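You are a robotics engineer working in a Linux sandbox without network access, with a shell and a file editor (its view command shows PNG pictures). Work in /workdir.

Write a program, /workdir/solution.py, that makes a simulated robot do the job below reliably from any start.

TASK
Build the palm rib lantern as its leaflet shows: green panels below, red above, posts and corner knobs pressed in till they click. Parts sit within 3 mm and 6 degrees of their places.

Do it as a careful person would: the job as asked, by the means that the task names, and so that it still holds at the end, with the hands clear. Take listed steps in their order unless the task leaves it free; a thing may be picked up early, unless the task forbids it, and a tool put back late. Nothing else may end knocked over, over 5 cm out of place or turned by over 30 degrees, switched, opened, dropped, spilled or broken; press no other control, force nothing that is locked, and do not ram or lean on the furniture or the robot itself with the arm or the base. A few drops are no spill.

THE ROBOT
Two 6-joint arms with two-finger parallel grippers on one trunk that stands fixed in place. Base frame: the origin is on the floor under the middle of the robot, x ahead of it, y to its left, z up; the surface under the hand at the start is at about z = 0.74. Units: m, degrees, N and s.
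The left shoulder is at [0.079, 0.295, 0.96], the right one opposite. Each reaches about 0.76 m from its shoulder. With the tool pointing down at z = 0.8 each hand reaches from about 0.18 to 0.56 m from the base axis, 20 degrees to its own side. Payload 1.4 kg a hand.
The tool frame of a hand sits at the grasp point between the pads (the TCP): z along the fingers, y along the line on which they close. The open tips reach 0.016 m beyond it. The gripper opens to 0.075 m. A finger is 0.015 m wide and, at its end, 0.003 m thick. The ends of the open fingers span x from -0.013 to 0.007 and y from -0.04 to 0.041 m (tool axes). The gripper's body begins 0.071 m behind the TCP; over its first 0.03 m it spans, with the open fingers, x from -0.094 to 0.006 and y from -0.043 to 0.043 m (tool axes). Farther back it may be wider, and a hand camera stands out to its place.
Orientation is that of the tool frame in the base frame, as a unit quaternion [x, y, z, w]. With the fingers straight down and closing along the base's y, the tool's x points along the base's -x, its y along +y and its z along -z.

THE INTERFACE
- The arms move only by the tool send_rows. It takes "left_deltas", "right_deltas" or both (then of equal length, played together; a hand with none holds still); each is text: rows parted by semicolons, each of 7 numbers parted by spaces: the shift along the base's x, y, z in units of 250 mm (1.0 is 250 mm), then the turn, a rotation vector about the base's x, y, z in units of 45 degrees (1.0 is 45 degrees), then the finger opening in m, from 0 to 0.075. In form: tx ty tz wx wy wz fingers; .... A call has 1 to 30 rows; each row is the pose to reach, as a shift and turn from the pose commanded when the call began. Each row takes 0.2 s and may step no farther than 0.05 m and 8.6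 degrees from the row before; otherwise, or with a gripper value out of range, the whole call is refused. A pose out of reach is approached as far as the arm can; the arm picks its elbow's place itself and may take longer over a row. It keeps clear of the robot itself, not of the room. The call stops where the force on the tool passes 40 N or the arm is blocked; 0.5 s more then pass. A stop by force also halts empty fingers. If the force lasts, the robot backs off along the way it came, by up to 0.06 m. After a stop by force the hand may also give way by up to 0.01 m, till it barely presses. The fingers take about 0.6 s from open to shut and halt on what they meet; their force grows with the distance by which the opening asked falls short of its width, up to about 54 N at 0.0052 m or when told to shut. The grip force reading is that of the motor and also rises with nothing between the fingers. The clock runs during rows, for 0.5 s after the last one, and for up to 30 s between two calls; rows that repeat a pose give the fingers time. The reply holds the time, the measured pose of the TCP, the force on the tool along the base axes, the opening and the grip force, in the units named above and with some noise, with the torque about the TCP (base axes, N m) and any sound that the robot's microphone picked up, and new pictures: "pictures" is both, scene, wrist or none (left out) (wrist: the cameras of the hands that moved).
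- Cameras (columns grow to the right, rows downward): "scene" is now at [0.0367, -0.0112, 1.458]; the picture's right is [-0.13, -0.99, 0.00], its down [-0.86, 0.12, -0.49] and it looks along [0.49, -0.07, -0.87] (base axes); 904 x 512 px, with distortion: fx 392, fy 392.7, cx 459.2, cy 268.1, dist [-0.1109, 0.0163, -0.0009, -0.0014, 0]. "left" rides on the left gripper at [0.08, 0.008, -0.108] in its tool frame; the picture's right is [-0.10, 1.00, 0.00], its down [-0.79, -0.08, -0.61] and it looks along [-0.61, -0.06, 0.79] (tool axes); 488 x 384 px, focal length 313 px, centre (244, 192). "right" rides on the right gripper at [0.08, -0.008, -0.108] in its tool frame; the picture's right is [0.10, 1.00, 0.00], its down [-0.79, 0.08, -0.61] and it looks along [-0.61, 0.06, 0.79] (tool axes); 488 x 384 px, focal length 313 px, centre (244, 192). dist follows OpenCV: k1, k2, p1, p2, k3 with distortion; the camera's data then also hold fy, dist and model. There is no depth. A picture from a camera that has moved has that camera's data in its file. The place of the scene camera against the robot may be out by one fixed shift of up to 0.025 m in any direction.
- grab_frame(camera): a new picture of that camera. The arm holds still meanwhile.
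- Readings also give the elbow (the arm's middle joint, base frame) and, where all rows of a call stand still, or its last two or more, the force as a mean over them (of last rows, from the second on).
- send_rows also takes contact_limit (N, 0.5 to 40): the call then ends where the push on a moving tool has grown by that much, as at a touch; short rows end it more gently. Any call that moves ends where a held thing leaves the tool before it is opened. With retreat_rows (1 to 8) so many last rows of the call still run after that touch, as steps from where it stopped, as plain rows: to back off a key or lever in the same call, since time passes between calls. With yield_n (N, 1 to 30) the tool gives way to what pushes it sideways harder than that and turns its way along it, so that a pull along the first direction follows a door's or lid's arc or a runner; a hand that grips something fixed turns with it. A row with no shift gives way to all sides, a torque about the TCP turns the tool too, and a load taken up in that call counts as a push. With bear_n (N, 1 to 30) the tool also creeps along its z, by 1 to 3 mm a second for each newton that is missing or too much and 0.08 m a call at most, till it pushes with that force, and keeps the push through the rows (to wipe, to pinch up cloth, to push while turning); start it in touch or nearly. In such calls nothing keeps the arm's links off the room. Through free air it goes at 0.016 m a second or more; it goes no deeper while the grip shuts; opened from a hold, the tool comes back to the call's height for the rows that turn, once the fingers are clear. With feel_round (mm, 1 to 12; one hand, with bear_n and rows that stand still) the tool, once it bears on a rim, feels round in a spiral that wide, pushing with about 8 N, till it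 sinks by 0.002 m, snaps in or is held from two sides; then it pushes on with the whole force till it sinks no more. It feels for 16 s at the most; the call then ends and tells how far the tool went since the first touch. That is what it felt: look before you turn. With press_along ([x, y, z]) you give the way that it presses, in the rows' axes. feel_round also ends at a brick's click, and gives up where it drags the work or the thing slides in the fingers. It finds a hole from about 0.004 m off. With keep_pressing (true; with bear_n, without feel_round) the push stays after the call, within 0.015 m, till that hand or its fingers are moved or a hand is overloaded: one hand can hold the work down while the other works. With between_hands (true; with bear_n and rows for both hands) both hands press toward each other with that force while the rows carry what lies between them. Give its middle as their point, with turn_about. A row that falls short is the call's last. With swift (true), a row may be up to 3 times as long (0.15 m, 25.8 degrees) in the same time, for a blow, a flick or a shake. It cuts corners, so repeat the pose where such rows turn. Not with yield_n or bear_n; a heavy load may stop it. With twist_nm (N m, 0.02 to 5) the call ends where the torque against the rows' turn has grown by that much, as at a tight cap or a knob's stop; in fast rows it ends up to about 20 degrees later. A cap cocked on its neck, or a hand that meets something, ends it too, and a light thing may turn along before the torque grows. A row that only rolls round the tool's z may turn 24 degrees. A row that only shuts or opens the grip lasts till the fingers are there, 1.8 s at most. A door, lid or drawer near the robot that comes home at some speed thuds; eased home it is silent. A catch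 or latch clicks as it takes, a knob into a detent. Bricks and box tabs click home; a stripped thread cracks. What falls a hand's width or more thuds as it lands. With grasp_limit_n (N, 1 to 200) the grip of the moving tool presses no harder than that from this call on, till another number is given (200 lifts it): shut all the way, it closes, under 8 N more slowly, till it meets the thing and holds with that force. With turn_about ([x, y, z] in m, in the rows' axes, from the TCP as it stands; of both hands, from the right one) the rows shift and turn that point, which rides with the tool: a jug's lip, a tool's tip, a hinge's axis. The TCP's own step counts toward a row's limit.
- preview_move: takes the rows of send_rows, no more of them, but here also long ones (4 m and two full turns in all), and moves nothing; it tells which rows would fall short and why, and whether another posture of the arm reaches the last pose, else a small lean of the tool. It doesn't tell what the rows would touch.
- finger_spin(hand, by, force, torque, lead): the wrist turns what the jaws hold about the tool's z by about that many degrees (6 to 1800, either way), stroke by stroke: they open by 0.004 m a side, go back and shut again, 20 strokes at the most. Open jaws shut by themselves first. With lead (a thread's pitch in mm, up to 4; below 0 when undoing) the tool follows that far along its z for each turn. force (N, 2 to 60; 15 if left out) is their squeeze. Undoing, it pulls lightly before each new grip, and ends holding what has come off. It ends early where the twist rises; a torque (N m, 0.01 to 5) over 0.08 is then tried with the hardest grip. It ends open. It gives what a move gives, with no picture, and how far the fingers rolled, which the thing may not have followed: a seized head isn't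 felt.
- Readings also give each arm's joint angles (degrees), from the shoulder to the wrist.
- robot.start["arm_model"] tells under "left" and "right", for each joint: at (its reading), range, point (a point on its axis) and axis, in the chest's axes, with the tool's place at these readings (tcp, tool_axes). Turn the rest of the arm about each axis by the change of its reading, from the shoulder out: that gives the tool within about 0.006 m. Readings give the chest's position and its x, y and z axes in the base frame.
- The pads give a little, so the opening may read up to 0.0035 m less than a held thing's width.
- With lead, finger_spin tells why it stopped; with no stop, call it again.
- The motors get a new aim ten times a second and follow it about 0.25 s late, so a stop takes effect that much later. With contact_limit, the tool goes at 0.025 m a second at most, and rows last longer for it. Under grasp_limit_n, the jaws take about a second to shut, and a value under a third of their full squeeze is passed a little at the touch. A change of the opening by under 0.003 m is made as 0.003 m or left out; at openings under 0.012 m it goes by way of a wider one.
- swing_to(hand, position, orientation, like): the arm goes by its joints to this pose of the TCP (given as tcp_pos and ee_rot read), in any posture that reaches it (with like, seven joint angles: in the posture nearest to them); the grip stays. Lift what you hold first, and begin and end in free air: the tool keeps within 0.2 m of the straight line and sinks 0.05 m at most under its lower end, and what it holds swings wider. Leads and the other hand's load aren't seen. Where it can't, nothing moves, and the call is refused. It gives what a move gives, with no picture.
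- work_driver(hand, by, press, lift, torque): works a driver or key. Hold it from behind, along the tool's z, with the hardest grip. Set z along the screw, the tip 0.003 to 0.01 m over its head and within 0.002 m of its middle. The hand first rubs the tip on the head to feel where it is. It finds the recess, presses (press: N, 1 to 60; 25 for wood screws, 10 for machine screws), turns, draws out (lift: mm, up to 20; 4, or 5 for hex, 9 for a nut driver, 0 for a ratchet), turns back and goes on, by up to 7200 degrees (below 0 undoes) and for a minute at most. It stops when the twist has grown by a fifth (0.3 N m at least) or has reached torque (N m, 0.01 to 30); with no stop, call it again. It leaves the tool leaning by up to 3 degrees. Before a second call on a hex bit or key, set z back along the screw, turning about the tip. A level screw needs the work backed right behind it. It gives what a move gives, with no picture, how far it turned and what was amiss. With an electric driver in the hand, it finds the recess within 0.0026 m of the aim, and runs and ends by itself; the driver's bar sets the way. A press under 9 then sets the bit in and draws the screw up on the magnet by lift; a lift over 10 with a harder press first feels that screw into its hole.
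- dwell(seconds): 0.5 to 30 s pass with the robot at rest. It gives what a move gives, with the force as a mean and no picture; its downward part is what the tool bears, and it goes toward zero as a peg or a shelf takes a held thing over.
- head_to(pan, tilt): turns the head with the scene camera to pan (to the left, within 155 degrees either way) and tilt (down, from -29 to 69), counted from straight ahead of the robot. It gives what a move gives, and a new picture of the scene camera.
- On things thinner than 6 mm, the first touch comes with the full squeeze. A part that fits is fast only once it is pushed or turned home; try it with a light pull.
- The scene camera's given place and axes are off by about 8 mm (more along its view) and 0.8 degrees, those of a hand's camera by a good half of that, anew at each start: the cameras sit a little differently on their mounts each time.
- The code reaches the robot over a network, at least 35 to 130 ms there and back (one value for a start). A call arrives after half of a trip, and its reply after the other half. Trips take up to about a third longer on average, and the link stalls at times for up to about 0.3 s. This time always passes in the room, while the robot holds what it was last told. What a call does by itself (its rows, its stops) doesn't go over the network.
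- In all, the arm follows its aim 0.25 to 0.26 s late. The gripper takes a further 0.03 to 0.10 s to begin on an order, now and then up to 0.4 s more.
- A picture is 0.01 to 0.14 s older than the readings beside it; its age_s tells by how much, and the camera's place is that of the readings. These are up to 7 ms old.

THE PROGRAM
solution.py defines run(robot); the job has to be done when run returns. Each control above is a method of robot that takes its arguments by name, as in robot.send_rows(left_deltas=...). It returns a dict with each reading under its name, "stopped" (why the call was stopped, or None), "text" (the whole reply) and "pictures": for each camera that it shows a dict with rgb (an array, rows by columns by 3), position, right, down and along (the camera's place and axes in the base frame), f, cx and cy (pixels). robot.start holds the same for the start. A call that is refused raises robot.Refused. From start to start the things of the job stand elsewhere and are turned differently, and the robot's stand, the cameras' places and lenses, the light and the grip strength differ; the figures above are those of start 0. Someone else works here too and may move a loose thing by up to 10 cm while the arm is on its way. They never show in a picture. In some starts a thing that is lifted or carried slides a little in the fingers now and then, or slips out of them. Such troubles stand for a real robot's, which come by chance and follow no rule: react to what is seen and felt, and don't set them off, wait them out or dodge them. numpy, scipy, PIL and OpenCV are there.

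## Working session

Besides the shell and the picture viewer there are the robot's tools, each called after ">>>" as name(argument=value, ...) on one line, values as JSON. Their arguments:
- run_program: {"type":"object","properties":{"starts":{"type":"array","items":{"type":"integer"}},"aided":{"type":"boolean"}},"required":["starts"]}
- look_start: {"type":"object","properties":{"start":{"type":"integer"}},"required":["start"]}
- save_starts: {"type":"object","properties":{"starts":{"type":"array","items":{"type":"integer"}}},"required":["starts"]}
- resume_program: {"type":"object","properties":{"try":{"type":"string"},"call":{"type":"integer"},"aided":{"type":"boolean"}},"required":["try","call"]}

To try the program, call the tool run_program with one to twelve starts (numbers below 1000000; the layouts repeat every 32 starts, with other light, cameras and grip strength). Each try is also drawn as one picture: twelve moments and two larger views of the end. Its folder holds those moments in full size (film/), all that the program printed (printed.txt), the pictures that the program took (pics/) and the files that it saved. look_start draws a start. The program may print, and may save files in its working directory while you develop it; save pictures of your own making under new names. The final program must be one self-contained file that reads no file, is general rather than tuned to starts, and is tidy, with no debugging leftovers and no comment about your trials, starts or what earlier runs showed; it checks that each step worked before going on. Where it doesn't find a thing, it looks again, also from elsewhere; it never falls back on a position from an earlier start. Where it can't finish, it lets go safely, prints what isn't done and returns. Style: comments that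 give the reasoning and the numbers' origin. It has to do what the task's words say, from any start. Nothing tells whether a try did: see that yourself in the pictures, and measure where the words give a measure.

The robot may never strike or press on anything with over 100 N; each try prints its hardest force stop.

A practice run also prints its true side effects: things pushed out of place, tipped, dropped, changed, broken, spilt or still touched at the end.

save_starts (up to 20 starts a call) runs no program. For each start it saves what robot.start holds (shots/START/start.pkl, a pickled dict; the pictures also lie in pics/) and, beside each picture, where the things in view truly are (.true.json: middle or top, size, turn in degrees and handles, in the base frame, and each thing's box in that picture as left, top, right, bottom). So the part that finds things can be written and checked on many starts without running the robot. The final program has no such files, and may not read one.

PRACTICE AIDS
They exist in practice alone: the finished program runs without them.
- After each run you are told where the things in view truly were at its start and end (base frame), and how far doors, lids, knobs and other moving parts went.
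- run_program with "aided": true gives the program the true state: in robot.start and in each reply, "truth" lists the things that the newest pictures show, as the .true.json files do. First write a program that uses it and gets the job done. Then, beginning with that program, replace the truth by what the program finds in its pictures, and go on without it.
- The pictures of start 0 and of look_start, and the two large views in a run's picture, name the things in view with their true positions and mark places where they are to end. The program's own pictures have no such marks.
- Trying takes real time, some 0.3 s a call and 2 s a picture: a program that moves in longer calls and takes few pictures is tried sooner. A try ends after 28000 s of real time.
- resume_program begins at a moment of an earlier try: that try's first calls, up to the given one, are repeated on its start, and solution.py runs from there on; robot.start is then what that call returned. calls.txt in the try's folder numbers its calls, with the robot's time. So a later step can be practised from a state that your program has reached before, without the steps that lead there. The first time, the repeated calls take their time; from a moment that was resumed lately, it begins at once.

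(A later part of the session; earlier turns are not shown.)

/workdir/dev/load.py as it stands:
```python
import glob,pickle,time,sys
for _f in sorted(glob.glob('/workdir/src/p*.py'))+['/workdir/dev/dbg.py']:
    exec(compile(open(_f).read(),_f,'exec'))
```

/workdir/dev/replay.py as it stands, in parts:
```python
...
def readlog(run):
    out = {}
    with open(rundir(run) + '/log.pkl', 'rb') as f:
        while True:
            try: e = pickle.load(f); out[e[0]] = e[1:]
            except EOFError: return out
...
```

>>> run_program(starts=[2,12,13,14,15,17], aided=true)

```text
start 2: the program ran to its end; ended at 2562 s after 855 calls; force stops 0; side effects: none; picture: runs/029_start2/film.png
truly, at the start (base frame, m): lantern base middle [0.561, 0.137, 0.752], turned -172.0 degrees; candle cup middle [0.381, 0.231, 0.751], turned 104.0 degrees; battery candle middle [0.517, -0.238, 0.771], turned 69.0 degrees; green woven panel middle [0.435, 0.419, 0.776], turned -90.0 degrees; green woven panel middle [0.485, 0.291, 0.776], turned -90.0 degrees; green woven panel middle [0.585, 0.419, 0.776], turned -90.0 degrees; green woven panel middle [0.535, 0.291, 0.776], turned -90.0 degrees; red woven panel middle [0.485, 0.419, 0.776], turned -90.0 degrees; red woven panel middle [0.435, 0.291, 0.776], turned -90.0 degrees; red woven panel middle [0.535, 0.419, 0.776], turned -90.0 degrees; red woven panel middle [0.585, 0.291, 0.776], turned -90.0 degrees; top frame middle [0.394, -0.188, 0.745], turned 174.0 degrees; lantern roof middle [0.57, -0.331, 0.765], turned -78.0 degrees; grooved post middle [0.6, -0.085, 0.829], turned -90.0 degrees; corner knob middle [0.513, -0.111, 0.752], turned 40.0 degrees; grooved post middle [0.6, -0.135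, 0.829], turned -90.0 degrees
truly, at the end (base frame, m): lantern base middle [0.362, 0.003, 0.752], turned -180.0 degrees; green woven panel middle [0.362, -0.055, 0.794], turned 0.0 degrees; green woven panel middle [0.304, 0.003, 0.794], turned 90.0 degrees; red woven panel middle [0.362, -0.055, 0.854], turned -180.0 degrees; red woven panel middle [0.42, 0.004, 0.854], turned -90.0 degrees; red woven panel middle [0.361, 0.061, 0.854], turned 180.0 degrees; red woven panel middle [0.304, 0.003, 0.854], turned -90.0 degrees; top frame middle [0.362, 0.003, 0.891], turned -90.0 degrees; lantern roof middle [0.361, 0.002, 0.913], turned -90.0 degrees; grooved post middle [0.303, 0.061, 0.829], turned -91.0 degrees; corner knob middle [0.42, -0.055, 0.908], turned 42.0 degrees; grooved post middle [0.419, 0.061, 0.829], turned -90.0 degrees; corner knob middle [0.304, -0.055, 0.908], turned -55.0 degrees; grooved post middle [0.304, -0.055, 0.829], turned -89.0 degrees; corner knob middle [0.419, 0.061, 0.908], turned 53.0 degrees; grooved post middle [0.42, -0.055, 0.829], turned -91.0 degrees

start 12: the program ran to its end; ended at 2267 s after 794 calls; force stops 0; side effects: none; picture: runs/029_start12/film.png
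truly, at the start (base frame, m): lantern base middle [0.387, -0.045, 0.752], turned -79.0 degrees; candle cup middle [0.559, 0.056, 0.751], turned 132.0 degrees; battery candle middle [0.217, -0.043, 0.771], turned -162.0 degrees; green woven panel middle [0.335, 0.269, 0.776], turned -90.0 degrees; green woven panel middle [0.385, 0.141, 0.776], turned -90.0 degrees; green woven panel middle [0.485, 0.269, 0.776], turned -90.0 degrees; green woven panel middle [0.435, 0.141, 0.776], turned -90.0 degrees; red woven panel middle [0.385, 0.269, 0.776], turned -90.0 degrees; red woven panel middle [0.335, 0.141, 0.776], turned -90.0 degrees; red woven panel middle [0.435, 0.269, 0.776], turned -90.0 degrees; red woven panel middle [0.485, 0.141, 0.776], turned -90.0 degrees; top frame middle [0.306, -0.501, 0.745], turned -25.0 degrees; lantern roof middle [0.297, -0.326, 0.765], turned -4.0 degrees; grooved post middle [0.5, -0.235, 0.829], turned -90.0 degrees; corner knob middle [0.441, -0.178, 0.752], turned 58.0 degrees; grooved post middle [0.5, -0.285, 0.829], turned -90.0 degrees
truly, at the end (base frame, m): lantern base middle [0.345, -0.054, 0.752], turned -89.0 degrees; green woven panel middle [0.287, -0.056, 0.794], turned -89.0 degrees; green woven panel middle [0.346, -0.112, 0.794], turned -179.0 degrees; red woven panel middle [0.344, 0.004, 0.854], turned 1.0 degrees; red woven panel middle [0.403, -0.053, 0.854], turned -89.0 degrees; red woven panel middle [0.287, -0.055, 0.854], turned -89.0 degrees; red woven panel middle [0.346, -0.112, 0.854], turned 1.0 degrees; top frame middle [0.345, -0.054, 0.891], turned 91.0 degrees; lantern roof middle [0.345, -0.054, 0.913], turned 1.0 degrees; grooved post middle [0.404, -0.111, 0.829], turned -89.0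 degrees; corner knob middle [0.288, -0.113, 0.908], turned 102.0 degrees; grooved post middle [0.402, 0.005, 0.829], turned -89.0 degrees; corner knob middle [0.404, -0.111, 0.908], turned 175.0 degrees; grooved post middle [0.288, -0.113, 0.829], turned -89.0 degrees; corner knob middle [0.402, 0.005, 0.908], turned -79.0 degrees; grooved post middle [0.286, 0.003, 0.829], turned 1.0 degrees

start 13: the program crashed; ended at 2549 s after 893 calls; force stops 0; side effects: ln roof is still touched; picture: runs/029_start13/film.png
truly, at the start (base frame, m): lantern base middle [0.481, 0.12, 0.752], turned -11.0 degrees; candle cup middle [0.242, 0.144, 0.751], turned -157.0 degrees; battery candle middle [0.268, 0.295, 0.771], turned -3.0 degrees; green woven panel middle [0.335, 0.419, 0.776], turned -90.0 degrees; green woven panel middle [0.385, 0.291, 0.776], turned -90.0 degrees; green woven panel middle [0.485, 0.419, 0.776], turned -90.0 degrees; green woven panel middle [0.435, 0.291, 0.776], turned -90.0 degrees; red woven panel middle [0.385, 0.419, 0.776], turned -90.0 degrees; red woven panel middle [0.335, 0.291, 0.776], turned -90.0 degrees; red woven panel middle [0.435, 0.419, 0.776], turned -90.0 degrees; red woven panel middle [0.485, 0.291, 0.776], turned -90.0 degrees; top frame middle [0.372, -0.225, 0.745], turned -10.0 degrees; lantern roof middle [0.277, -0.063, 0.765], turned 179.0 degrees; grooved post middle [0.5, -0.085, 0.829], turned -90.0 degrees; corner knob middle [0.381, -0.021, 0.752], turned 23.0 degrees; grooved post middle [0.5, -0.135, 0.829], turned -90.0 degrees
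truly, at the end (base frame, m): lantern base middle [0.357, 0.007, 0.752], turned 1.0 degrees; battery candle middle [0.357, 0.005, 0.791], turned -108.0 degrees; green woven panel middle [0.357, -0.051, 0.794], turned -179.0 degrees; green woven panel middle [0.356, 0.065, 0.794], turned 1.0 degrees; green woven panel middle [0.414, 0.007, 0.794], turned 91.0 degrees; green woven panel middle [0.298, 0.006, 0.794], turned -90.0 degrees; red woven panel middle [0.358, -0.052, 0.854], turned -179.0 degrees; red woven panel middle [0.356, 0.064, 0.854], turned 1.0 degrees; red woven panel middle [0.415, 0.007, 0.854], turned 91.0 degrees; red woven panel middle [0.298, 0.006, 0.854], turned -90.0 degrees; top frame middle [0.356, 0.007, 0.891], turned 91.0 degrees; lantern roof middle [0.354, 0.009, 0.988], turned -180.0 degrees; grooved post middle [0.415, -0.051, 0.829], turned -89.0 degrees; corner knob middle [0.299, -0.052, 0.908], turned 24.0 degrees; grooved post middle [0.414, 0.065, 0.829], turned 1.0 degrees; corner knob middle [0.414, 0.065, 0.908], turned 77.0 degrees
Traceback (most recent call last):
  File "solution.py", line 2017, in persist
    self.overlook()
    ~~~~~~~~~~~~~^^
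  File "solution.py", line 2164, in _spy_over
    save(self, 'step'); _over(self)
                        ~~~~~^^^^^^
  File "solution.py", line 1865, in overlook
    self.park()
    ~~~~~~~~~^^
  File "solution.py", line 1241, in park
    arm.park()
    ~~~~~~~~^^
  File "solution.py", line 1206, in park
    self.travel(self.PARKED)
    ~~~~~~~~~~~^^^^^^^^^^^^^
  File "solution.py", line 1145, in travel
    raise Trouble(f"the {self.side} arm was stopped on its way: {reply['stopped']}")
<run_path>.Trouble: the left arm was stopped on its way: None

During handling of the above exception, another exception occurred:

Traceback (most recent call last):
  File "solution.py", line 2188, in run
    try: job.build()
         ~~~~~~~~~^^
  File "solution.py", line 2051, in build
    self.persist(kind, next_move)
    ~~~~~~~~~~~~^^^^^^^^^^^^^^^^^
  File "solution.py", line 2031, in persist
    self.tidy_up()
    ~~~~~~~~~~~~^^
  File "solution.py", line 2006, in tidy_up
    self.lift(arm)
    ~~~~~~~~~^^^^^
  File "solution.py", line 1694, in lift
    raise Trouble(f"the {arm.held.kind.name} is too far out to be lifted")
<run_path>.Trouble: the roof is too far out to be lifted

start 14: the program crashed; ended at 434 s after 157 calls; force stops 0; side effects: none; picture: runs/029_start14/film.png
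truly, at the start (base frame, m): lantern base middle [0.406, 0.066, 0.752], turned -177.0 degrees; candle cup middle [0.192, 0.076, 0.751], turned 100.0 degrees; battery candle middle [0.206, 0.368, 0.771], turned -179.0 degrees; green woven panel middle [0.285, 0.369, 0.776], turned -90.0 degrees; green woven panel middle [0.335, 0.241, 0.776], turned -90.0 degrees; green woven panel middle [0.435, 0.369, 0.776], turned -90.0 degrees; green woven panel middle [0.385, 0.241, 0.776], turned -90.0 degrees; red woven panel middle [0.335, 0.369, 0.776], turned -90.0 degrees; red woven panel middle [0.285, 0.241, 0.776], turned -90.0 degrees; red woven panel middle [0.385, 0.369, 0.776], turned -90.0 degrees; red woven panel middle [0.435, 0.241, 0.776], turned -90.0 degrees; top frame middle [0.315, -0.411, 0.745], turned 156.0 degrees; lantern roof middle [0.243, -0.106, 0.765], turned -165.0 degrees; grooved post middle [0.45, -0.135, 0.829], turned -90.0 degrees; corner knob middle [0.587, -0.362, 0.752], turned -56.0 degrees; grooved post middle [0.45, -0.185, 0.829], turned -90.0 degrees
truly, at the end (base frame, m): lantern base middle [0.326, 0.049, 0.752], turned -179.0 degrees; candle cup middle [0.327, 0.048, 0.767], turned -127.0 degrees; battery candle middle [0.206, 0.368, 0.771], turned -179.0 degrees; green woven panel middle [0.285, 0.369, 0.776], turned -90.0 degrees; green woven panel middle [0.335, 0.241, 0.776], turned -90.0 degrees; green woven panel middle [0.435, 0.369, 0.776], turned -90.0 degrees; green woven panel middle [0.385, 0.241, 0.776], turned -90.0 degrees; red woven panel middle [0.335, 0.369, 0.776], turned -90.0 degrees; red woven panel middle [0.285, 0.241, 0.776], turned -90.0 degrees; red woven panel middle [0.385, 0.369, 0.776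], turned -90.0 degrees; red woven panel middle [0.435, 0.241, 0.776], turned -90.0 degrees; top frame middle [0.315, -0.411, 0.745], turned 156.0 degrees; lantern roof middle [0.243, -0.106, 0.765], turned -165.0 degrees; grooved post middle [0.45, -0.135, 0.829], turned -90.0 degrees; corner knob middle [0.587, -0.362, 0.752], turned -56.0 degrees; grooved post middle [0.45, -0.185, 0.829], turned -90.0 degrees
Traceback (most recent call last):
  File "solution.py", line 2188, in run
    try: job.build()
         ~~~~~~~~~^^
  File "solution.py", line 2051, in build
    self.persist(kind, next_move)
    ~~~~~~~~~~~~^^^^^^^^^^^^^^^^^
  File "solution.py", line 2022, in persist
    plan = next_move()
  File "solution.py", line 2048, in next_move
    return self.next_for(kind, free) if free else None
           ~~~~~~~~~~~~~^^^^^^^^^^^^
  File "solution.py", line 2000, in next_for
    raise Trouble(f"no {kind.name} can be reached")
<run_path>.Trouble: no candle can be reached

start 15: the program crashed; ended at 2504 s after 858 calls; force stops 0; side effects: none; picture: runs/029_start15/film.png
truly, at the start (base frame, m): lantern base middle [0.401, -0.026, 0.752], turned 92.0 degrees; candle cup middle [0.249, -0.25, 0.751], turned 156.0 degrees; battery candle middle [0.284, 0.166, 0.771], turned 10.0 degrees; green woven panel middle [0.335, 0.269, 0.776], turned -90.0 degrees; green woven panel middle [0.385, 0.141, 0.776], turned -90.0 degrees; green woven panel middle [0.485, 0.269, 0.776], turned -90.0 degrees; green woven panel middle [0.435, 0.141, 0.776], turned -90.0 degrees; red woven panel middle [0.385, 0.269, 0.776], turned -90.0 degrees; red woven panel middle [0.335, 0.141, 0.776], turned -90.0 degrees; red woven panel middle [0.435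, 0.269, 0.776], turned -90.0 degrees; red woven panel middle [0.485, 0.141, 0.776], turned -90.0 degrees; top frame middle [0.365, -0.463, 0.745], turned 46.0 degrees; lantern roof middle [0.349, -0.189, 0.765], turned 4.0 degrees; grooved post middle [0.5, -0.235, 0.829], turned -90.0 degrees; corner knob middle [0.355, -0.267, 0.752], turned 167.0 degrees; grooved post middle [0.5, -0.285, 0.829], turned -90.0 degrees
truly, at the end (base frame, m): lantern base middle [0.365, -0.036, 0.752], turned 93.0 degrees; candle cup middle [0.364, -0.036, 0.767], turned 142.0 degrees; battery candle middle [0.364, -0.035, 0.791], turned -18.0 degrees; green woven panel middle [0.368, -0.094, 0.794], turned -177.0 degrees; green woven panel middle [0.423, -0.033, 0.794], turned -87.0 degrees; green woven panel middle [0.362, 0.022, 0.794], turned 3.0 degrees; green woven panel middle [0.307, -0.038, 0.794], turned -87.0 degrees; red woven panel middle [0.363, 0.022, 0.854], turned 2.0 degrees; red woven panel middle [0.367, -0.094, 0.854], turned -177.0 degrees; red woven panel middle [0.307, -0.038, 0.854], turned -87.0 degrees; red woven panel middle [0.423, -0.033, 0.854], turned -87.0 degrees; top frame middle [0.364, -0.036, 0.891], turned -177.0 degrees; lantern roof middle [0.351, -0.189, 0.765], turned 4.0 degrees; grooved post middle [0.425, -0.091, 0.829], turned -87.0 degrees; corner knob middle [0.309, -0.096, 0.908], turned -145.0 degrees; grooved post middle [0.42, 0.025, 0.829], turned -87.0 degrees
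Traceback (most recent call last):
  File "solution.py", line 2025, in persist
    self.carry_out(plan)
    ~~~~~~~~~~~~~~^^^^^^
  File "solution.py", line 2170, in _spy_carry
    _carry(self, plan)
    ~~~~~~^^^^^^^^^^^^
  File "solution.py", line 1830, in carry_out
    self.put(plan)
    ~~~~~~~~^^^^^^
  File "solution.py", line 1802, in put
    cameras = self.bring(plan)
  File "solution.py", line 1725, in bring
    arm.travel(arm.joints_at(self.over(plan, top)))
    ~~~~~~~~~~^^^^^^^^^^^^^^^^^^^^^^^^^^^^^^^^^^^^^
  File "solution.py", line 1145, in travel
    raise Trouble(f"the {self.side} arm was stopped on its way: {reply['stopped']}")
<run_path>.Trouble: the right arm was stopped on its way: stopped in row 6 (right hand): the held thing left the tool; the commanded pose is now the measured one

During handling of the above exception, another exception occurred:

Traceback (most recent call last):
  File "solution.py", line 2188, in run
    try: job.build()
         ~~~~~~~~~^^
  File "solution.py", line 2051, in build
    self.persist(kind, next_move)
    ~~~~~~~~~~~~^^^^^^^^^^^^^^^^^
  File "solution.py", line 2031, in persist
    self.tidy_up()
    ~~~~~~~~~~~~^^
  File "solution.py", line 2006, in tidy_up
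    self.lift(arm)
    ~~~~~~~~~^^^^^
  File "solution.py", line 1697, in lift
    self.check_hold(arm, arm.held)
    ~~~~~~~~~~~~~~~^^^^^^^^^^^^^^^
  File "solution.py", line 2182, in _spy_hold
    return _hold(self, arm, part)
  File "solution.py", line 1686, in check_hold
    raise Trouble(f"the fingers stand {arm.opening / MM:.0f} mm apart, so do not hold the {part.kind.name}")
<run_path>.Trouble: the fingers stand 0 mm apart, so do not hold the roof

start 17: the program ran to its end; ended at 2250 s after 769 calls; force stops 0; side effects: none; picture: runs/029_start17/film.png
truly, at the start (base frame, m): lantern base middle [0.459, 0.114, 0.752], turned -92.0 degrees; candle cup middle [0.58, 0.075, 0.751], turned 88.0 degrees; battery candle middle [0.278, 0.392, 0.771], turned -43.0 degrees; green woven panel middle [0.385, 0.419, 0.776], turned -90.0 degrees; green woven panel middle [0.435, 0.291, 0.776], turned -90.0 degrees; green woven panel middle [0.535, 0.419, 0.776], turned -90.0 degrees; green woven panel middle [0.485, 0.291, 0.776], turned -90.0 degrees; red woven panel middle [0.435, 0.419, 0.776], turned -90.0 degrees; red woven panel middle [0.385, 0.291, 0.776], turned -90.0 degrees; red woven panel middle [0.485, 0.419, 0.776], turned -90.0 degrees; red woven panel middle [0.535, 0.291, 0.776], turned -90.0 degrees; top frame middle [0.342, -0.271, 0.745], turned -19.0 degrees; lantern roof middle [0.36, -0.084, 0.765], turned -85.0 degrees; grooved post middle [0.55, -0.085, 0.829], turned -90.0 degrees; corner knob middle [0.472, -0.281, 0.752], turned 172.0 degrees; grooved post middle [0.55, -0.135, 0.829], turned -90.0 degrees
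truly, at the end (base frame, m): lantern base middle [0.348, 0.01, 0.752], turned -89.0 degrees; green woven panel middle [0.29, 0.009, 0.794], turned 90.0 degrees; green woven panel middle [0.348, 0.068, 0.794], turned 0.0 degrees; red woven panel middle [0.348, 0.068, 0.854], turned 0.0 degrees; red woven panel middle [0.29, 0.009, 0.854], turned -89.0 degrees; top frame middle [0.348, 0.009, 0.891], turned 91.0 degrees; lantern roof middle [0.348, 0.01, 0.913], turned 1.0 degrees; grooved post middle [0.29, 0.067, 0.829], turned -89.0 degrees; corner knob middle [0.291, -0.049, 0.908], turned -143.0 degrees; corner knob middle [0.406, 0.069, 0.908], turned -175.0 degrees; grooved post middle [0.406, 0.069, 0.829], turned 0.0 degrees; corner knob middle [0.407, -0.047, 0.908], turned 119.0 degrees; grooved post middle [0.291, -0.049, 0.829], turned 1.0 degrees; corner knob middle [0.29, 0.067, 0.908], turned -4.0 degrees
```

```bash
cd /workdir; for n in 2 12 13 14 15 17; do echo "--- $n"; grep '==' runs/029_start$n/dev.txt | tail -1; grep -E 'Trouble|hangs|lost|#[0-9]+ (send|swing|dwell)' runs/029_start$n/dev.txt | grep -v "'heard': 'snap'" | cut -c1-260 | uniq | head -40;  grep cal runs/029_start$n/dev.txt | awk '{printf "%s ", $NF}'; echo; done
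```

```text
--- 2
== #821 t=2457 real=2340 wait=2263 cpu=62 roof right cost 0.5 pitch 15 drop 0 from 574,-324 to 358,6
panel rack [502.9 362.5 740.1] yaw 1.1 tilt 0.1; post rack [ 602.2 -151.   740. ] yaw 1.1 tilt 0.0; top frame [ 397.4 -183.   740.1] yaw -4.8 tilt 0.0; base [558.  145.2 739.9] yaw 8.7 tilt 0.0; roof [ 576.6 -323.1  740. ] yaw 13.8 tilt 0.0; candle [ 521.6 -23
Trouble: the cup is not where it was.
[0.99] [0.97] [1.] [0.95] [0.98] [1.] [0.97] [0.97] [0.91] [0.97] [0.64] [0.99] [0.96] [0.99] [0.96] 
--- 12
== #760 t=2170 real=2085 wait=2007 cpu=67 roof right cost 0.3 pitch 10 drop 0 from 297,-330 to 348,-57
panel rack [418.5 200.7 740.1] yaw -0.6 tilt 0.0; post rack [ 502.1 -315.5  740. ] yaw -0.7 tilt 0.0; top frame [ 306.4 -504.6  740.1] yaw -25.5 tilt 0.0; base [392.3 -49.6 739.9] yaw 10.5 tilt 0.0; roof [ 299.4 -330.3  740. ] yaw -4.6 tilt 0.0; candle [222.4 
[1.] [1.] [1.] [0.98] [1.] [1.] [0.99] [1.] [0.82] [1.] [0.89] [0.99] [0.97] [0.99] [0.92] 
--- 13
== #874 t=2504 real=2365 wait=2285 cpu=62 roof right cost 0.4 pitch 15 drop 0 from 439,-400 to 339,7
panel rack [394.  357.1 740. ] yaw -0.0 tilt 0.0; post rack [ 483.8 -158.5  740. ] yaw 0.1 tilt 0.0; top frame [ 355.7 -224.3  740.1] yaw -9.6 tilt 0.0; base [464.4 121.6 740. ] yaw -11.3 tilt 0.1; roof [261.  -62.1 740. ] yaw -0.8 tilt 0.0; candle [251.6 297.
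The green panel hangs 144 mm over its seat.
   #887 send_rows {'left hand out of reach, approached as far as the arm can': "row 6 (row 6: the arm would meet the robot's body; short by 0.008 m and 2.0 degrees)"}
Trouble: the left arm was stopped on its way: None.
   #890 send_rows {'left hand out of reach, approached as far as the arm can': "row 1 (row 1: the arm would meet the robot's body; short by 0.007 m and 2.0 degrees)"}
Trouble: the left arm was stopped on its way: None.
   #893 send_rows {'left hand out of reach, approached as far as the arm can': "row 4 (row 4: the arm would meet the robot's body; short by 0.011 m and 2.0 degrees)"}
Trouble: the left arm was stopped on its way: None.
[0.99] [0.99] [1.] [0.99] [1.] [1.] [1.] [1.] [0.96] [0.99] [0.97] [1.] [0.96] [1.] 
--- 14
== #121 t=351 real=294 wait=248 cpu=28 cup right cost 0.4 pitch 15 drop 3 from 359,-180 to 328,48
panel rack [362.5 306.6 740. ] yaw 0.1 tilt 0.0; post rack [ 453.2 -208.6  740. ] yaw 0.2 tilt 0.0; top frame [ 318.5 -410.3  740. ] yaw -23.4 tilt 0.0; base [408.4  67.5 740. ] yaw 3.2 tilt 0.0; roof [ 246.1 -106.   740. ] yaw 15.3 tilt 0.0; candle [208.  370
  lost: ['cup']
Trouble: no cup can be reached.
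Trouble: no candle can be reached.
[0.99] [1.] [1.] [0.95] [0.91] [0.99] [1.] [0.97] [0.94] [0.99] [0.98] [1.] [0.96] [1.] 
--- 15
== #847 t=2482 real=2395 wait=2283 cpu=95 roof right cost 0.2 pitch 15 drop 0 from 335,-194 to 352,-41
panel rack [406.  200.8 740.1] yaw -0.9 tilt 0.0; post rack [ 487.5 -316.3  740. ] yaw -0.9 tilt 0.0; top frame [ 349.6 -467.4  740.1] yaw -45.0 tilt 0.0; base [393.2 -30.1 739.8] yaw 0.6 tilt 0.0; roof [ 339.3 -193.   740. ] yaw 3.6 tilt 0.0; candle [279.6 16
The post hangs 14 mm over its seat.
Trouble: the green panel is not where it was.
  lost: ['green panel']
Trouble: no green panel can be reached.
  lost: ['green panel']
Trouble: no green panel can be reached.
  lost: ['green panel']
The knob hangs 13 mm over its seat.
Trouble: the knob is not where it was.
   #857 send_rows {'stopped': 'stopped in row 6 (right hand): the held thing left the tool; the commanded pose is now the measured one'}
Trouble: the right arm was stopped on its way: stopped in row 6 (right hand): the held thing left the tool; the commanded pose is now the measured one.
[0.97] [0.98] [0.98] [1.] [1.] [1.] [1.] [1.] [0.9] [0.88] [0.82] [1.] [0.83] [0.99] [0.92] [0.89] 
--- 17
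== #739 t=2169 real=2061 wait=1990 cpu=60 roof right cost 0.5 pitch 15 drop 0 from 538,-361 to 349,8
panel rack [462.8 354.9 740.1] yaw -0.0 tilt 0.0; post rack [ 552.8 -159.9  740. ] yaw 0.1 tilt 0.0; top frame [ 344.7 -270.9  740. ] yaw -19.2 tilt 0.0; base [461.7 113.8 739.9] yaw -1.7 tilt 0.0; roof [363.3 -84.7 740. ] yaw 5.5 tilt 0.0; candle [280.4 392.4
The red panel hangs 78 mm over its seat.
[0.99] [0.99] [1.] [0.99] [1.] [0.99] [1.] [1.] [0.96] [1.] [0.88] [1.] [0.87] [1.] 
```

```bash
cd /workdir; export OMP_NUM_THREADS=1 OPENBLAS_NUM_THREADS=1; for n in 2 14 15; do echo "--- $n"; grep -n -B7 -A7 -E 'Trouble|hangs' runs/029_start$n/dev.txt | cut -c1-210 | head -120; done
```

```text
--- 2
35-  look #72 left | base [1.0] [ 0.1 -0.2  0.2 -0.1 -0.  -0. ]
36-     hold #74 F [-1.41, 0.31, 0.02] op 50.8 gf 51.9
37-  look #80 left | base [1.0] [ 5.7  4.6 -0.3 -0.1  0.   0.7]
38-   done, off seat [ 8.71  6.15 -0.03 -0.    0.02  1.4 ]
39-== #83 t=227 real=197 wait=161 cpu=20 cup left cost 0.1 pitch 10 drop 0 from 374,234 to 358,6
40-  look #85 left | cup [1.0] [-0.8  0.1  0.1  0.   0.1 -0.1]
41-  look #87 left | cup [0.0, 0.3, 0.0, 0.29] False
42:Trouble: the cup is not where it was.
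43-== #91 t=240 real=208 wait=170 cpu=21 cup left cost 0.1 pitch 10 drop 0 from 319,283 to 358,6
44-  look #93 left | cup [1.0] [-0.3  0.3  0.   0.   0.1  0.1]
45-  look #95 left | cup [0.9] [ 0.1  0.3  0.   0.  -0.   0. ]
46-  look #97 left | cup [0.93] [ 0.3 -0.  -0.2 -0.   0.   0. ]
47-     hold #98 F [-0.3, 0.18, 0.29] op 43.1 gf 14.7
48-     hold #99 F [0.15, 0.06, -1.9] op 43.1 gf 14.4
49-     hold #100 F [0.45, 0.0, 0.84] op 43.1 gf 14.6
--- 14
37-     hold #79 F [-1.89, 1.25, 0.25] op 50.8 gf 54.2
38-  look #84 left | base [1.0] [ 4.3  3.4 -0.2 -0.   0.   0.8]
39-   done, off seat [ 8.46  3.66 -0.03 -0.01  0.02  1.53]
40-  lost: ['cup']
41-  lost: ['cup']
42-  look #90 right
43-  look #92 right
44:Trouble: no cup can be reached.
45-== #94 t=273 real=236 wait=192 cpu=26 cup right cost 10.2 pitch 30 drop 0 from 194,74 to 360,-179
46-  look #97 right | cup [0.8] [-0.7 -0.7 -0.3 -0.2  0.  -0.1]
47-  look #99 right | cup [0.96] [-0.9  0.5  0.   0.   0.1  0.1]
48-  look #101 right | cup [0.98] [-0.2  0.1 -0.2 -0.   0.1  0.1]
49-     hold #104 F [0.42, 0.63, 0.05] op 43.9 gf 14.5
50-     hold #106 F [-0.49, -0.4, -1.25] op 43.9 gf 14.7
51-     hold #107 F [-0.01, 0.08, -0.06] op 43.9 gf 13.7
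--
67-     hold #131 F [0.04, 0.09, 0.23] op 44.3 gf 7.6
68-  look #132 right left | cup [0.8, 0.54, 0.79, 0.49] [ 0.1 -0.8 -0.3 -0.1  0.2 -0.1] | base [1.0, 1.0] [-0.3  0.4  0.1  0.   0.1 -0. ]
69-     hold #136 F [0.1, -0.8, 0.4] op 44.3 gf 7.7
70-  look #137 right left | cup [0.88, 0.78] [-0.   0.7  0.5  0.3 -0.1 -0.1] | base [1.0, 1.0] [ 0.2  0.1  0.   0.1  0.  -0.1]
71-     lower #142 to 3.0 push 0.0 circle 0 -> [-0.27 -0.05  3.72 -0.24  0.08  0.11] F [-1.9, -1.8, 1.1] op 44.3 gf 7.2
72-  look #146 right left | base [1.0, 0.99] [-0.9  0.3 -0.1 -0.   0.1  0. ] | cup [0.98, 0.99] [ 0.2  0.4  0.1  0.4 -0.2  0.1]
73-   done, off seat [-0.72 -0.03  0.21  0.32 -0.17  0.05]
74:Trouble: no candle can be reached.
75:Trouble: no candle can be reached.
76:Trouble: no candle can be reached.
77:Trouble: no candle can be reached.
78:Trouble: no candle can be reached.
79:Trouble: no candle can be reached.
--- 15
64-     hold #140 F [1.77, 0.88, -0.23] op 17.3 gf 55.6
65-     hold #141 F [1.77, 0.91, -0.02] op 17.3 gf 54.9
66-  look #142 right left | post [0.91, 0.92] [-0.2 -0.3  0.4 -0.1 -0.1 -0.4] | base [1.0, 0.98] [-0.  -0.   0.  -0.   0.   0.1]
67-     hold #144 F [0.3, 0.9, 0.3] op 17.3 gf 54.6
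68-  look #145 right left | post [0.93, 0.92] [-0.1  0.   0.   0.  -0.  -0.1] | base [1.0, 0.96] [ 0.3 -0.   0.2  0.1 -0.  -0.2]
69-     lower #149 to 10.0 push 0.0 circle 0 -> [ 1.94  1.18 14.69  0.37 -0.4   0.14] F [0.0, -0.7, 1.5] op 17.3 gf 55.4
70-     lower #150 to 10.0 push 2.0 circle 2 -> [ 1.23  1.73 14.33  0.5  -0.18  0.03] F [-0.1, -0.6, 3.7] op 17.3 gf 55.3
71:The post hangs 14 mm over its seat.
72-     hold #151 F [-0.49, -0.84, -1.56] op 17.3 gf 55.5
73-  look #152 right left | post [0.91, 0.9] [ 0.1 -0.  -0.1 -0.   0.1 -0. ] | base [1.0, 0.98] [-0.2  0.1  0.1  0.   0.1  0. ]
74-     hold #153 
75-  look #154 right left | post [0.93, 0.9] [-0.  -0.   0.1 -0.  -0.  -0.1] | base [1.0, 0.98] [-0.  0.  0. -0. -0. -0.]
76-     lower #160 to 10.0 push 0.0 circle 0 -> [-0.3  -0.58  9.13 -0.15  0.13 -0.07] F [-0.8, -1.1, -0.7] op 17.3 gf 55.3
77-     lower #161 to 0.0 push 0.0 circle 0 -> [-0.12 -0.26  1.37 -0.06 -0.11  0.07] F [-0.6, -0.7, -0.4] op 17.3 gf 55.3
78-     lower #162 to 0.0 push 2.5 circle 0 -> [-0.58 -0.02  0.59  0.06  0.02  0.07] F [-1.0, -0.8, 2.6] op 17.3 gf 54.7
--
88-     hold #184 F [-2.1, -1.73, -0.74] op 17.3 gf 55.1
89-     hold #186 F [-1.31, -1.58, -0.59] op 17.3 gf 54.9
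90-  look #187 right left | post [0.96, 0.86] [-1.5 -0.1 -1.4 -0.   0.7 -0.2] | base [1.0, 0.84] [ 0.3  0.1  0.1  0.1 -0.  -0. ]
91-     hold #189 F [0.6, -0.6, -0.5] op 17.3 gf 55.0
92-  look #190 right left | post [0.94, 0.89] [ 0.   0.  -0.1  0.   0.   0. ] | base [1.0, 0.81] [-0.2  0.6 -0.1  0.1  0.   0. ]
93-     lower #194 to 10.0 push 0.0 circle 0 -> [ 1.2   1.96 14.6   0.46 -0.18  0.34] F [2.8, 1.1, 2.9] op 17.3 gf 54.9
94-     lower #195 to 10.0 push 2.0 circle 2 -> [ 0.14  2.06 13.84  0.51 -0.08 -0.01] F [-0.2, -1.5, 3.3] op 17.3 gf 54.5
95:The post hangs 14 mm over its seat.
96-     hold #196 F [-2.31, -2.46, -1.31] op 17.3 gf 55.4
97-  look #197 right left | post [0.91, 0.86] [ 0.2  0.1 -0.1  0.   0.1  0. ] | base [1.0, 0.84] [-0.3  0.4  0.3  0.1  0.1  0. ]
98-     hold #198 
99-  look #199 right left | post [0.86, 0.85] [-0.1  0.   0.1  0.  -0.  -0.1] | base [1.0, 0.81] [-0. -0.  0. -0. -0. -0.]
100-     lower #205 to 10.0 push 0.0 circle 0 -> [ 0.37 -0.12 11.52 -0.03 -0.04  0.26] F [0.3, 1.0, -0.5] op 17.3 gf 54.9
101-     lower #206 to 0.0 push 0.0 circle 0 -> [ 0.44  0.09  1.05 -0.03 -0.16  0.26] F [0.2, 0.0, -0.6] op 17.3 gf 54.7
102-     lower #207 to 0.0 push 2.5 circle 0 -> [-0.7   0.82  0.68 -0.02 -0.05  0.15] F [0.1, 1.0, 2.5] op 17.3 gf 55.9
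--
137-   #281 send_rows {'heard': 'snap'}
138-  look #285 right left | base [1.0, 0.95] [ 0.2 -1.   0.1 -0.2  0.1 -0.1] | post [0.99, 0.97] [-1.  -0.7 -0.3  0.1  0.1 -0.2]
139-   done, off seat [-0.19 -0.33 -0.36 -0.05 -0.09 -0.07]
140-== #291 t=828 real=777 wait=726 cpu=33 green panel left cost 2.8 pitch 30 drop 24 from 426,132 to 410,-40
141-  look #293 left | green panel [0.93] [ 1.9  0.3  0.2  0.5  0.  -0.3]
142-  look #295 left | green panel [0.66, 0.69] [ 0.5 -0.7  0.2 -0.4  0.   0.2]
143-  look #297 left | green panel [0.51, 0.52, 0.5, 0.56] False
144:Trouble: the green panel is not where it was.
145-  lost: ['green panel']
146-== #302 t=851 real=793 wait=740 cpu=35 green panel left cost 2.7 pitch 30 drop 24 from 376,135 to 410,-40
147-  look #304 left | green panel [0.91] [ 0.3  0.2  0.1  0.6  0.1 -0.2]
148-  look #306 left | green panel [0.77, 0.72] [ 0.2 -1.1  0.1 -0.6  0.1  0.2]
149-  look #308 left | green panel [0.66, 0.62] [-0.  -0.1 -0.  -0.2  0.   0.1]
150-     hold #310 F [-0.28, 0.06, 0.01] op 5.0 gf 55.0
151-     hold #311 F [0.4, 0.09, -1.46] op 5.0 gf 55.1
--
216-  look #429 left
217-  look #431 left
218-  look #433 left
219-  look #436 right
220-  look #439 left
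221-  look #441 left
222-  look #443 left
223:Trouble: no green panel can be reached.
224-  lost: ['green panel']
225-  look #449 left
226-  look #451 left
227-  look #453 left
228-  look #455 left
229:Trouble: no green panel can be reached.
230-  lost: ['green panel']
231-  look #461 left
232-  look #463 left
233-  look #465 left
234-  look #467 left
235-  look #469 left
236-  look #471 left
--
363-     hold #709 F [-1.72, -1.25, -0.04] op 19.6 gf 54.7
364-     hold #710 F [-0.77, -1.04, -0.07] op 19.6 gf 54.9
365-  look #711 right left | knob [0.9, 1.0] [-0.7  0.1  0.6  0.5  1.1  0.1] | base [None, None] None
366-     hold #714 F [-1.1, -0.4, -0.8] op 19.6 gf 55.1
367-  look #715 right left | knob [0.83, 1.0] [-0.1 -0.1 -0.  -0.1  0.3  0.1] | base [None, None] None
368-     lower #721 to 8.0 push 0.0 circle 0 -> [ 1.64 -0.95 13.61 -0.27 -0.71  0.04] F [1.1, -0.2, 2.6] op 19.6 gf 54.8
369-     lower #722 to 8.0 push 2.0 circle 2 -> [ 1.59  0.1  13.3  -0.11 -0.82  0.31] F [-1.5, -1.9, 3.9] op 19.6 gf 54.9
370:The knob hangs 13 mm over its seat.
371-     hold #723 F [-1.24, -0.68, -1.17] op 19.6 gf 55.3
372-  look #724 right left | knob [0.77, 1.0] [ 0.1 -0.  -0.1  0.1  0.5  0.1] | base [None, None] None
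373-     hold #725 
374-  look #726 right left | knob [0.85, 0.92] [ 0.1 -0.  -0.1 -0.1 -0.3  0.1] | base [None, None] None
375-     lower #729 to 8.0 push 0.0 circle 0 -> [-1.12  0.46  6.83 -0.1   0.31  0.06] F [-3.8, -2.2, -2.3] op 19.6 gf 55.0
376-     lower #730 to 0.0 push 0.0 circle 0 -> [-0.19  0.58  1.83 -0.09  0.3  -0.04] F [-0.5, -0.8, 1.4] op 19.6 gf 55.5
377-     lower #731 to 0.0 push 2.5 circle 0 -> [-0.83 -0.13  0.73  0.05  0.08  0.09] F [-3.1, -1.0, 3.1] op 19.6 gf 55.3
--
394-     lower #762 to 0.0 push 2.5 circle 0 -> [-0.34 -0.75  1.27  0.04  0.12 -0.05] F [1.8, 2.3, 2.6] op 19.6 gf 55.2
395-   #764 send_rows {'heard': 'snap'}
396-  look #768 right left | base [None, 0.97] [-0.2  0.3  0.1  0.   0.1  0.1] | knob [0.99, 0.74] [ 0.1 -0.1  0.2 -0.3  0.2  0. ]
397-   done, off seat [-0.07 -0.32  0.16 -0.41  0.08 -0.04]
398-== #772 t=2284 real=2157 wait=2049 cpu=90 knob right cost 0.3 pitch 10 drop 0 from 338,-273 to 296,-101
399-  look #774 right | knob [1.0] [-0.3  1.4  0.   0.2  0.2  0.1]
400-  look #776 right | knob [0.0, 0.34, 0.0, None] False
401:Trouble: the knob is not where it was.
402-== #780 t=2297 real=2169 wait=2060 cpu=91 knob right cost 0.1 pitch 10 drop 0 from 415,-336 to 296,-101
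403-  look #782 right | knob [1.0] [ 0.6  0.4  0.1  0.1 -0.  -0. ]
404-  look #784 right | knob [0.94] [ 0.  -0.   0.   0.1  0.  -0. ]
405-  look #786 right | knob [0.87] [ 0.  -0.3  0.   0.1  0.1 -0. ]
406-     hold #788 F [-1.19, 0.12, 0.19] op 19.6 gf 55.1
407-     hold #789 F [-0.03, 0.49, -1.36] op 19.6 gf 55.5
408-     hold #790 F [1.49, 0.59, 1.1] op 19.6 gf 54.5
--
436-== #847 t=2482 real=2395 wait=2283 cpu=95 roof right cost 0.2 pitch 15 drop 0 from 335,-194 to 352,-41
437-  look #849 right | roof [0.92] [-1.   1.2  0.3  0.2  0.2 -0.1]
438-  look #851 right | roof [0.94] [-0.1  0.3  0.2  0.1  0.  -0.2]
439-  look #853 right | roof [0.93] [ 0.1  0.4  0.2  0.1  0.  -0. ]
440-     hold #855 F [-0.28, -0.13, 0.31] op 20.4 gf 55.0
441-     hold #856 F [-0.32, 0.38, -2.79] op 20.4 gf 55.0
442-   #857 send_rows {'stopped': 'stopped in row 6 (right hand): the held thing left the tool; the commanded pose is now the measured one'}
443:Trouble: the right arm was stopped on its way: stopped in row 6 (right hand): the held thing left the tool; the commanded pose is now the measured one.
444-     hold #858 F [-0.74, -0.21, -1.2] op 0.0 gf 39.9
```

```bash
cd /workdir; export OMP_NUM_THREADS=1 OPENBLAS_NUM_THREADS=1; tail -22 runs/029_start13/dev.txt | cut -c1-220; cat > /tmp/t1.py <<'E'
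exec(open('/workdir/dev/replay.py').read())
log=readlog('029_start13')
for n in range(884,894):
    name,kw,o=log[n]
    if 'left_tcp_pos' in o: print(n,name,[k for k in kw],o['left_tcp_pos'],o['left_joint angles'],o['left_elbow'])
print(log[887][1]); print(log[887][2]['text'])
log=readlog('029_start15')
for n in range(853,859):
    name,kw,o=log[n]
    print(n,name,o['t'],o.get('right_tcp_pos'),o.get('right_opening'),o.get('heard'),o['stopped'],len(kw.get('right_deltas','').split(';')))
print(log[857][1]);print(log[857][2]['text'])
E
python3 /tmp/t1.py
```

```text
  look #855 right left | knob [0.99, 0.77] [-0.   0.1 -0.2 -0.5  0.5  0. ] | base [0.83, 0.95] [ 0.3 -0.6 -0.1 -0.1 -0.1 -0.1]
     lower #861 to 8.0 push 0.0 circle 0 -> [-0.6  -0.87  7.51 -0.03 -0.02  0.01] F [0.8, 1.0, 1.3] op 19.8 gf 53.1
     lower #862 to 0.0 push 0.0 circle 0 -> [-0.48 -0.34  1.92  0.03 -0.37  0.15] F [2.4, 3.9, 2.5] op 19.8 gf 53.2
     lower #863 to 0.0 push 2.5 circle 0 -> [-1.28 -0.03  1.48 -0.18 -0.06  0.1 ] F [0.4, 1.0, 1.2] op 19.8 gf 52.7
   #865 send_rows {'heard': 'snap'}
  look #869 right left | base [1.0, 0.99] [-0.  -0.3  0.2 -0.1 -0.1  0. ] | knob [0.85, 0.66, 0.98, 0.61] [-0.7 -0.2  0.4 -0.1  0.2  0. ]
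   done, off seat [-0.49 -0.26  0.47  0.04  0.21  0.  ]
== #874 t=2504 real=2365 wait=2285 cpu=62 roof right cost 0.4 pitch 15 drop 0 from 439,-400 to 339,7
  look #876 right | roof [0.96] [ 0.1  0.2  0.3  0.1 -0.1  0. ]
  look #878 right | roof [0.96] [ 0.3  0.   0.2  0.  -0.1 -0.1]
  look #880 right | roof [0.94] [ 0.4 -0.   0.1 -0.1 -0.1 -0. ]
     hold #882 F [-0.96, 0.45, 0.34] op 20.5 gf 53.2
     hold #883 F [0.06, -0.06, -2.04] op 20.5 gf 52.8
     hold #885 F [-1.71, -1.57, -1.39] op 20.5 gf 53.0
   #887 send_rows {'left hand out of reach, approached as far as the arm can': "row 6 (row 6: the arm would meet the robot's body; short by 0.008 m and 2.0 degrees)"}
Trouble: the left arm was stopped on its way: None.
     hold #888 F [-2.64, -3.19, -2.72] op 20.5 gf 53.5
   #890 send_rows {'left hand out of reach, approached as far as the arm can': "row 1 (row 1: the arm would meet the robot's body; short by 0.007 m and 2.0 degrees)"}
Trouble: the left arm was stopped on its way: None.
     hold #891 F [-3.26, -3.16, -2.97] op 20.5 gf 52.7
   #893 send_rows {'left hand out of reach, approached as far as the arm can': "row 4 (row 4: the arm would meet the robot's body; short by 0.011 m and 2.0 degrees)"}
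Trouble: the left arm was stopped on its way: None.
884 send_rows ['right_deltas'] [0.186, 0.4992, 1.0375] [-60.1, -10.4, 0.0, 100.2, 75.5, 87.5, 3.8] [0.046, 0.276, 1.2199]
885 send_rows ['right_deltas'] [0.1861, 0.4992, 1.0376] [-60.1, -10.4, 0.0, 100.2, 75.5, 87.5, 3.8] [0.046, 0.276, 1.2199]
886 send_rows ['left_deltas'] [0.1987, 0.0724, 1.1132] [58.6, -11.4, 0.0, 85.3, 77.8, 96.6, 26.3] [0.043, 0.3271, 1.2192]
887 send_rows ['left_deltas'] [0.0615, 0.0438, 1.0503] [98.7, -8.3, 0.0, 96.5, 76.1, 111.9, 32.3] [0.0631, 0.318, 1.2211]
888 send_rows ['right_deltas'] [0.0614, 0.0438, 1.0502] [98.7, -8.3, 0.0, 96.5, 76.1, 111.9, 32.3] [0.0631, 0.318, 1.2211]
889 swing_to ['hand', 'position', 'orientation'] [0.0617, 0.044, 1.0499] [98.6, -8.3, 0.0, 96.6, 76.1, 111.9, 32.2] [0.0631, 0.318, 1.2211]
890 send_rows ['left_deltas'] [0.0614, 0.0436, 1.0504] [98.7, -8.2, 0.0, 96.5, 76.1, 111.9, 32.3] [0.0631, 0.318, 1.2211]
891 send_rows ['right_deltas'] [0.0613, 0.0436, 1.0505] [98.7, -8.2, 0.0, 96.5, 76.1, 111.9, 32.3] [0.0631, 0.318, 1.2211]
892 swing_to ['hand', 'position', 'orientation'] [0.0615, 0.0436, 1.0504] [98.7, -8.3, 0.0, 96.5, 76.1, 111.9, 32.3] [0.0631, 0.318, 1.2211]
893 send_rows ['left_deltas'] [0.0588, 0.0114, 1.0982] [98.4, -8.2, 0.0, 87.4, 73.9, 112.2, 32.3] [0.0629, 0.3169, 1.2209]
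{'left_deltas': '-0.125297 -0.059727 -0.065061 0.082636 -0.022718 -0.146315 0.075000; -0.246656 -0.096709 -0.122597 0.154518 -0.060058 -0.284091 0.075000; -0.357093 -0.114837 -0.171713 0.213265 -0.106233 -0.409172 0.075000; -0.451314 -0.119393 -0.211833 0.258148 -0.154822 -0.517403 0.075000; -0.525644 -0.116054 -0.242597 0.289823 -0.199381 -0.604698 0.075000; -0.577575 -0.110075 -0.263719 0.309782 -0.233959 -0.667091 0.075000; -0.605132 -0.105665 -0.274823 0.319578 -0.253520 -0.700772 0.075000; -0.605132 -0.105665 -0.274823 0.319578 -0.253520 -0.700772 0.075000; -0.619688 -0.123842 -0.308916 0.319519 -0.238773 -0.698834 0.075000; -0.648787 -0.157038 -0.379377 0.319833 -0.208793 -0.694580 0.075000; -0.681836 -0.189379 -0.463300 0.320932 -0.173768 -0.689073 0.075000; -0.709140 -0.211457 -0.535964 0.322496 -0.143865 -0.683909 0.075000; -0.722210 -0.220423 -0.571883 0.323474 -0.129182 -0.681216 0.075000; -0.722210 -0.220423 -0.571883 0.323474 -0.129182 -0.681216 0.075000; -0.701940 -0.236708 -0.568904 0.301437 -0.137994 -0.639265 0.075000; -0.658922 -0.268870 -0.561850 0.256068 -0.156079 -0.552839 0.075000; -0.596280 -0.310386 -0.549996 0.192869 -0.181208 -0.432474 0.075000; -0.517662 -0.354563 -0.532810 0.117309 -0.211290 -0.288930 0.075000; -0.428037 -0.395378 -0.510499 0.034936 -0.244321 -0.133344 0.075000; -0.333979 -0.428367 -0.484327 -0.048508 -0.278242 0.022817 0.075000; -0.243419 -0.451346 -0.456688 -0.126977 -0.310741 0.167919 0.075000; -0.165033 -0.464637 -0.430931 -0.194069 -0.339107 0.290364 0.075000; -0.107558 -0.470599 -0.410987 -0.243070 -0.360217 0.378723 0.075000; -0.079345 -0.472366 -0.400871 -0.267128 -0.370713 0.421747 0.075000; -0.079345 -0.472366 -0.400871 -0.267128 -0.370713 0.421747 0.075000; -0.080133 -0.465668 -0.443762 -0.253656 -0.371303 0.419877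 0.075000; -0.082179 -0.448349 -0.526209 -0.227581 -0.372424 0.416237 0.075000; -0.084905 -0.425336 -0.607540 -0.201509 -0.373519 0.412569 0.075000; -0.086576 -0.411243 -0.648979 -0.188042 -0.374074 0.410664 0.075000; -0.086576 -0.411243 -0.648979 -0.188042 -0.374074 0.410664 0.075000'}
t: 2541.1
left_tcp_pos: [0.0615, 0.0438, 1.0503]
left_ee_rot: [0.511, 0.828, -0.043, 0.227]
left_wrist_force: [1.3, -0.8, 0.7]
left_torque: [0.04, 0.06, 0.02]
left_opening: 0.0745
left_finger_force: 0.1
left_joint angles: [98.7, -8.3, 0.0, 96.5, 76.1, 111.9, 32.3]
left_elbow: [0.0631, 0.318, 1.2211]
left hand out of reach, approached as far as the arm can: row 6 (row 6: the arm would meet the robot's body; short by 0.008 m and 2.0 degrees)
right_tcp_pos: [0.3509, 0.0166, 0.9703]
right_ee_rot: [-0.695, 0.702, 0.096, 0.124]
right_wrist_force: [-1.3, -1.9, -1.1]
right_torque: [0.02, 0.01, -0.06]
right_opening: 0.0205
right_finger_force: 53.4
right_joint angles: [47.3, 29.2, 0.0, 69.3, 66.7, 79.7, -40.9]
right_elbow: [0.1611, -0.1908, 1.1899]
left joints allow a turn about the tool's z of: [0.0, -90.0]
chest position: [0.0001, -0.0, 0.96]
chest axes: [[1.0, 0.0, 0.0], [0.0, 1.0, 0.0], [0.0, 0.0, 1.0]]
head pan, tilt: [0.0, 61.9]Traceback (most recent call last):
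  File "/tmp/t1.py", line 10, in <module>
    print(n,name,o['t'],o.get('right_tcp_pos'),o.get('right_opening'),o.get('heard'),o['stopped'],len(kw.get('right_deltas','').split(';')))
                 ~^^^^^
KeyError: 't'
```

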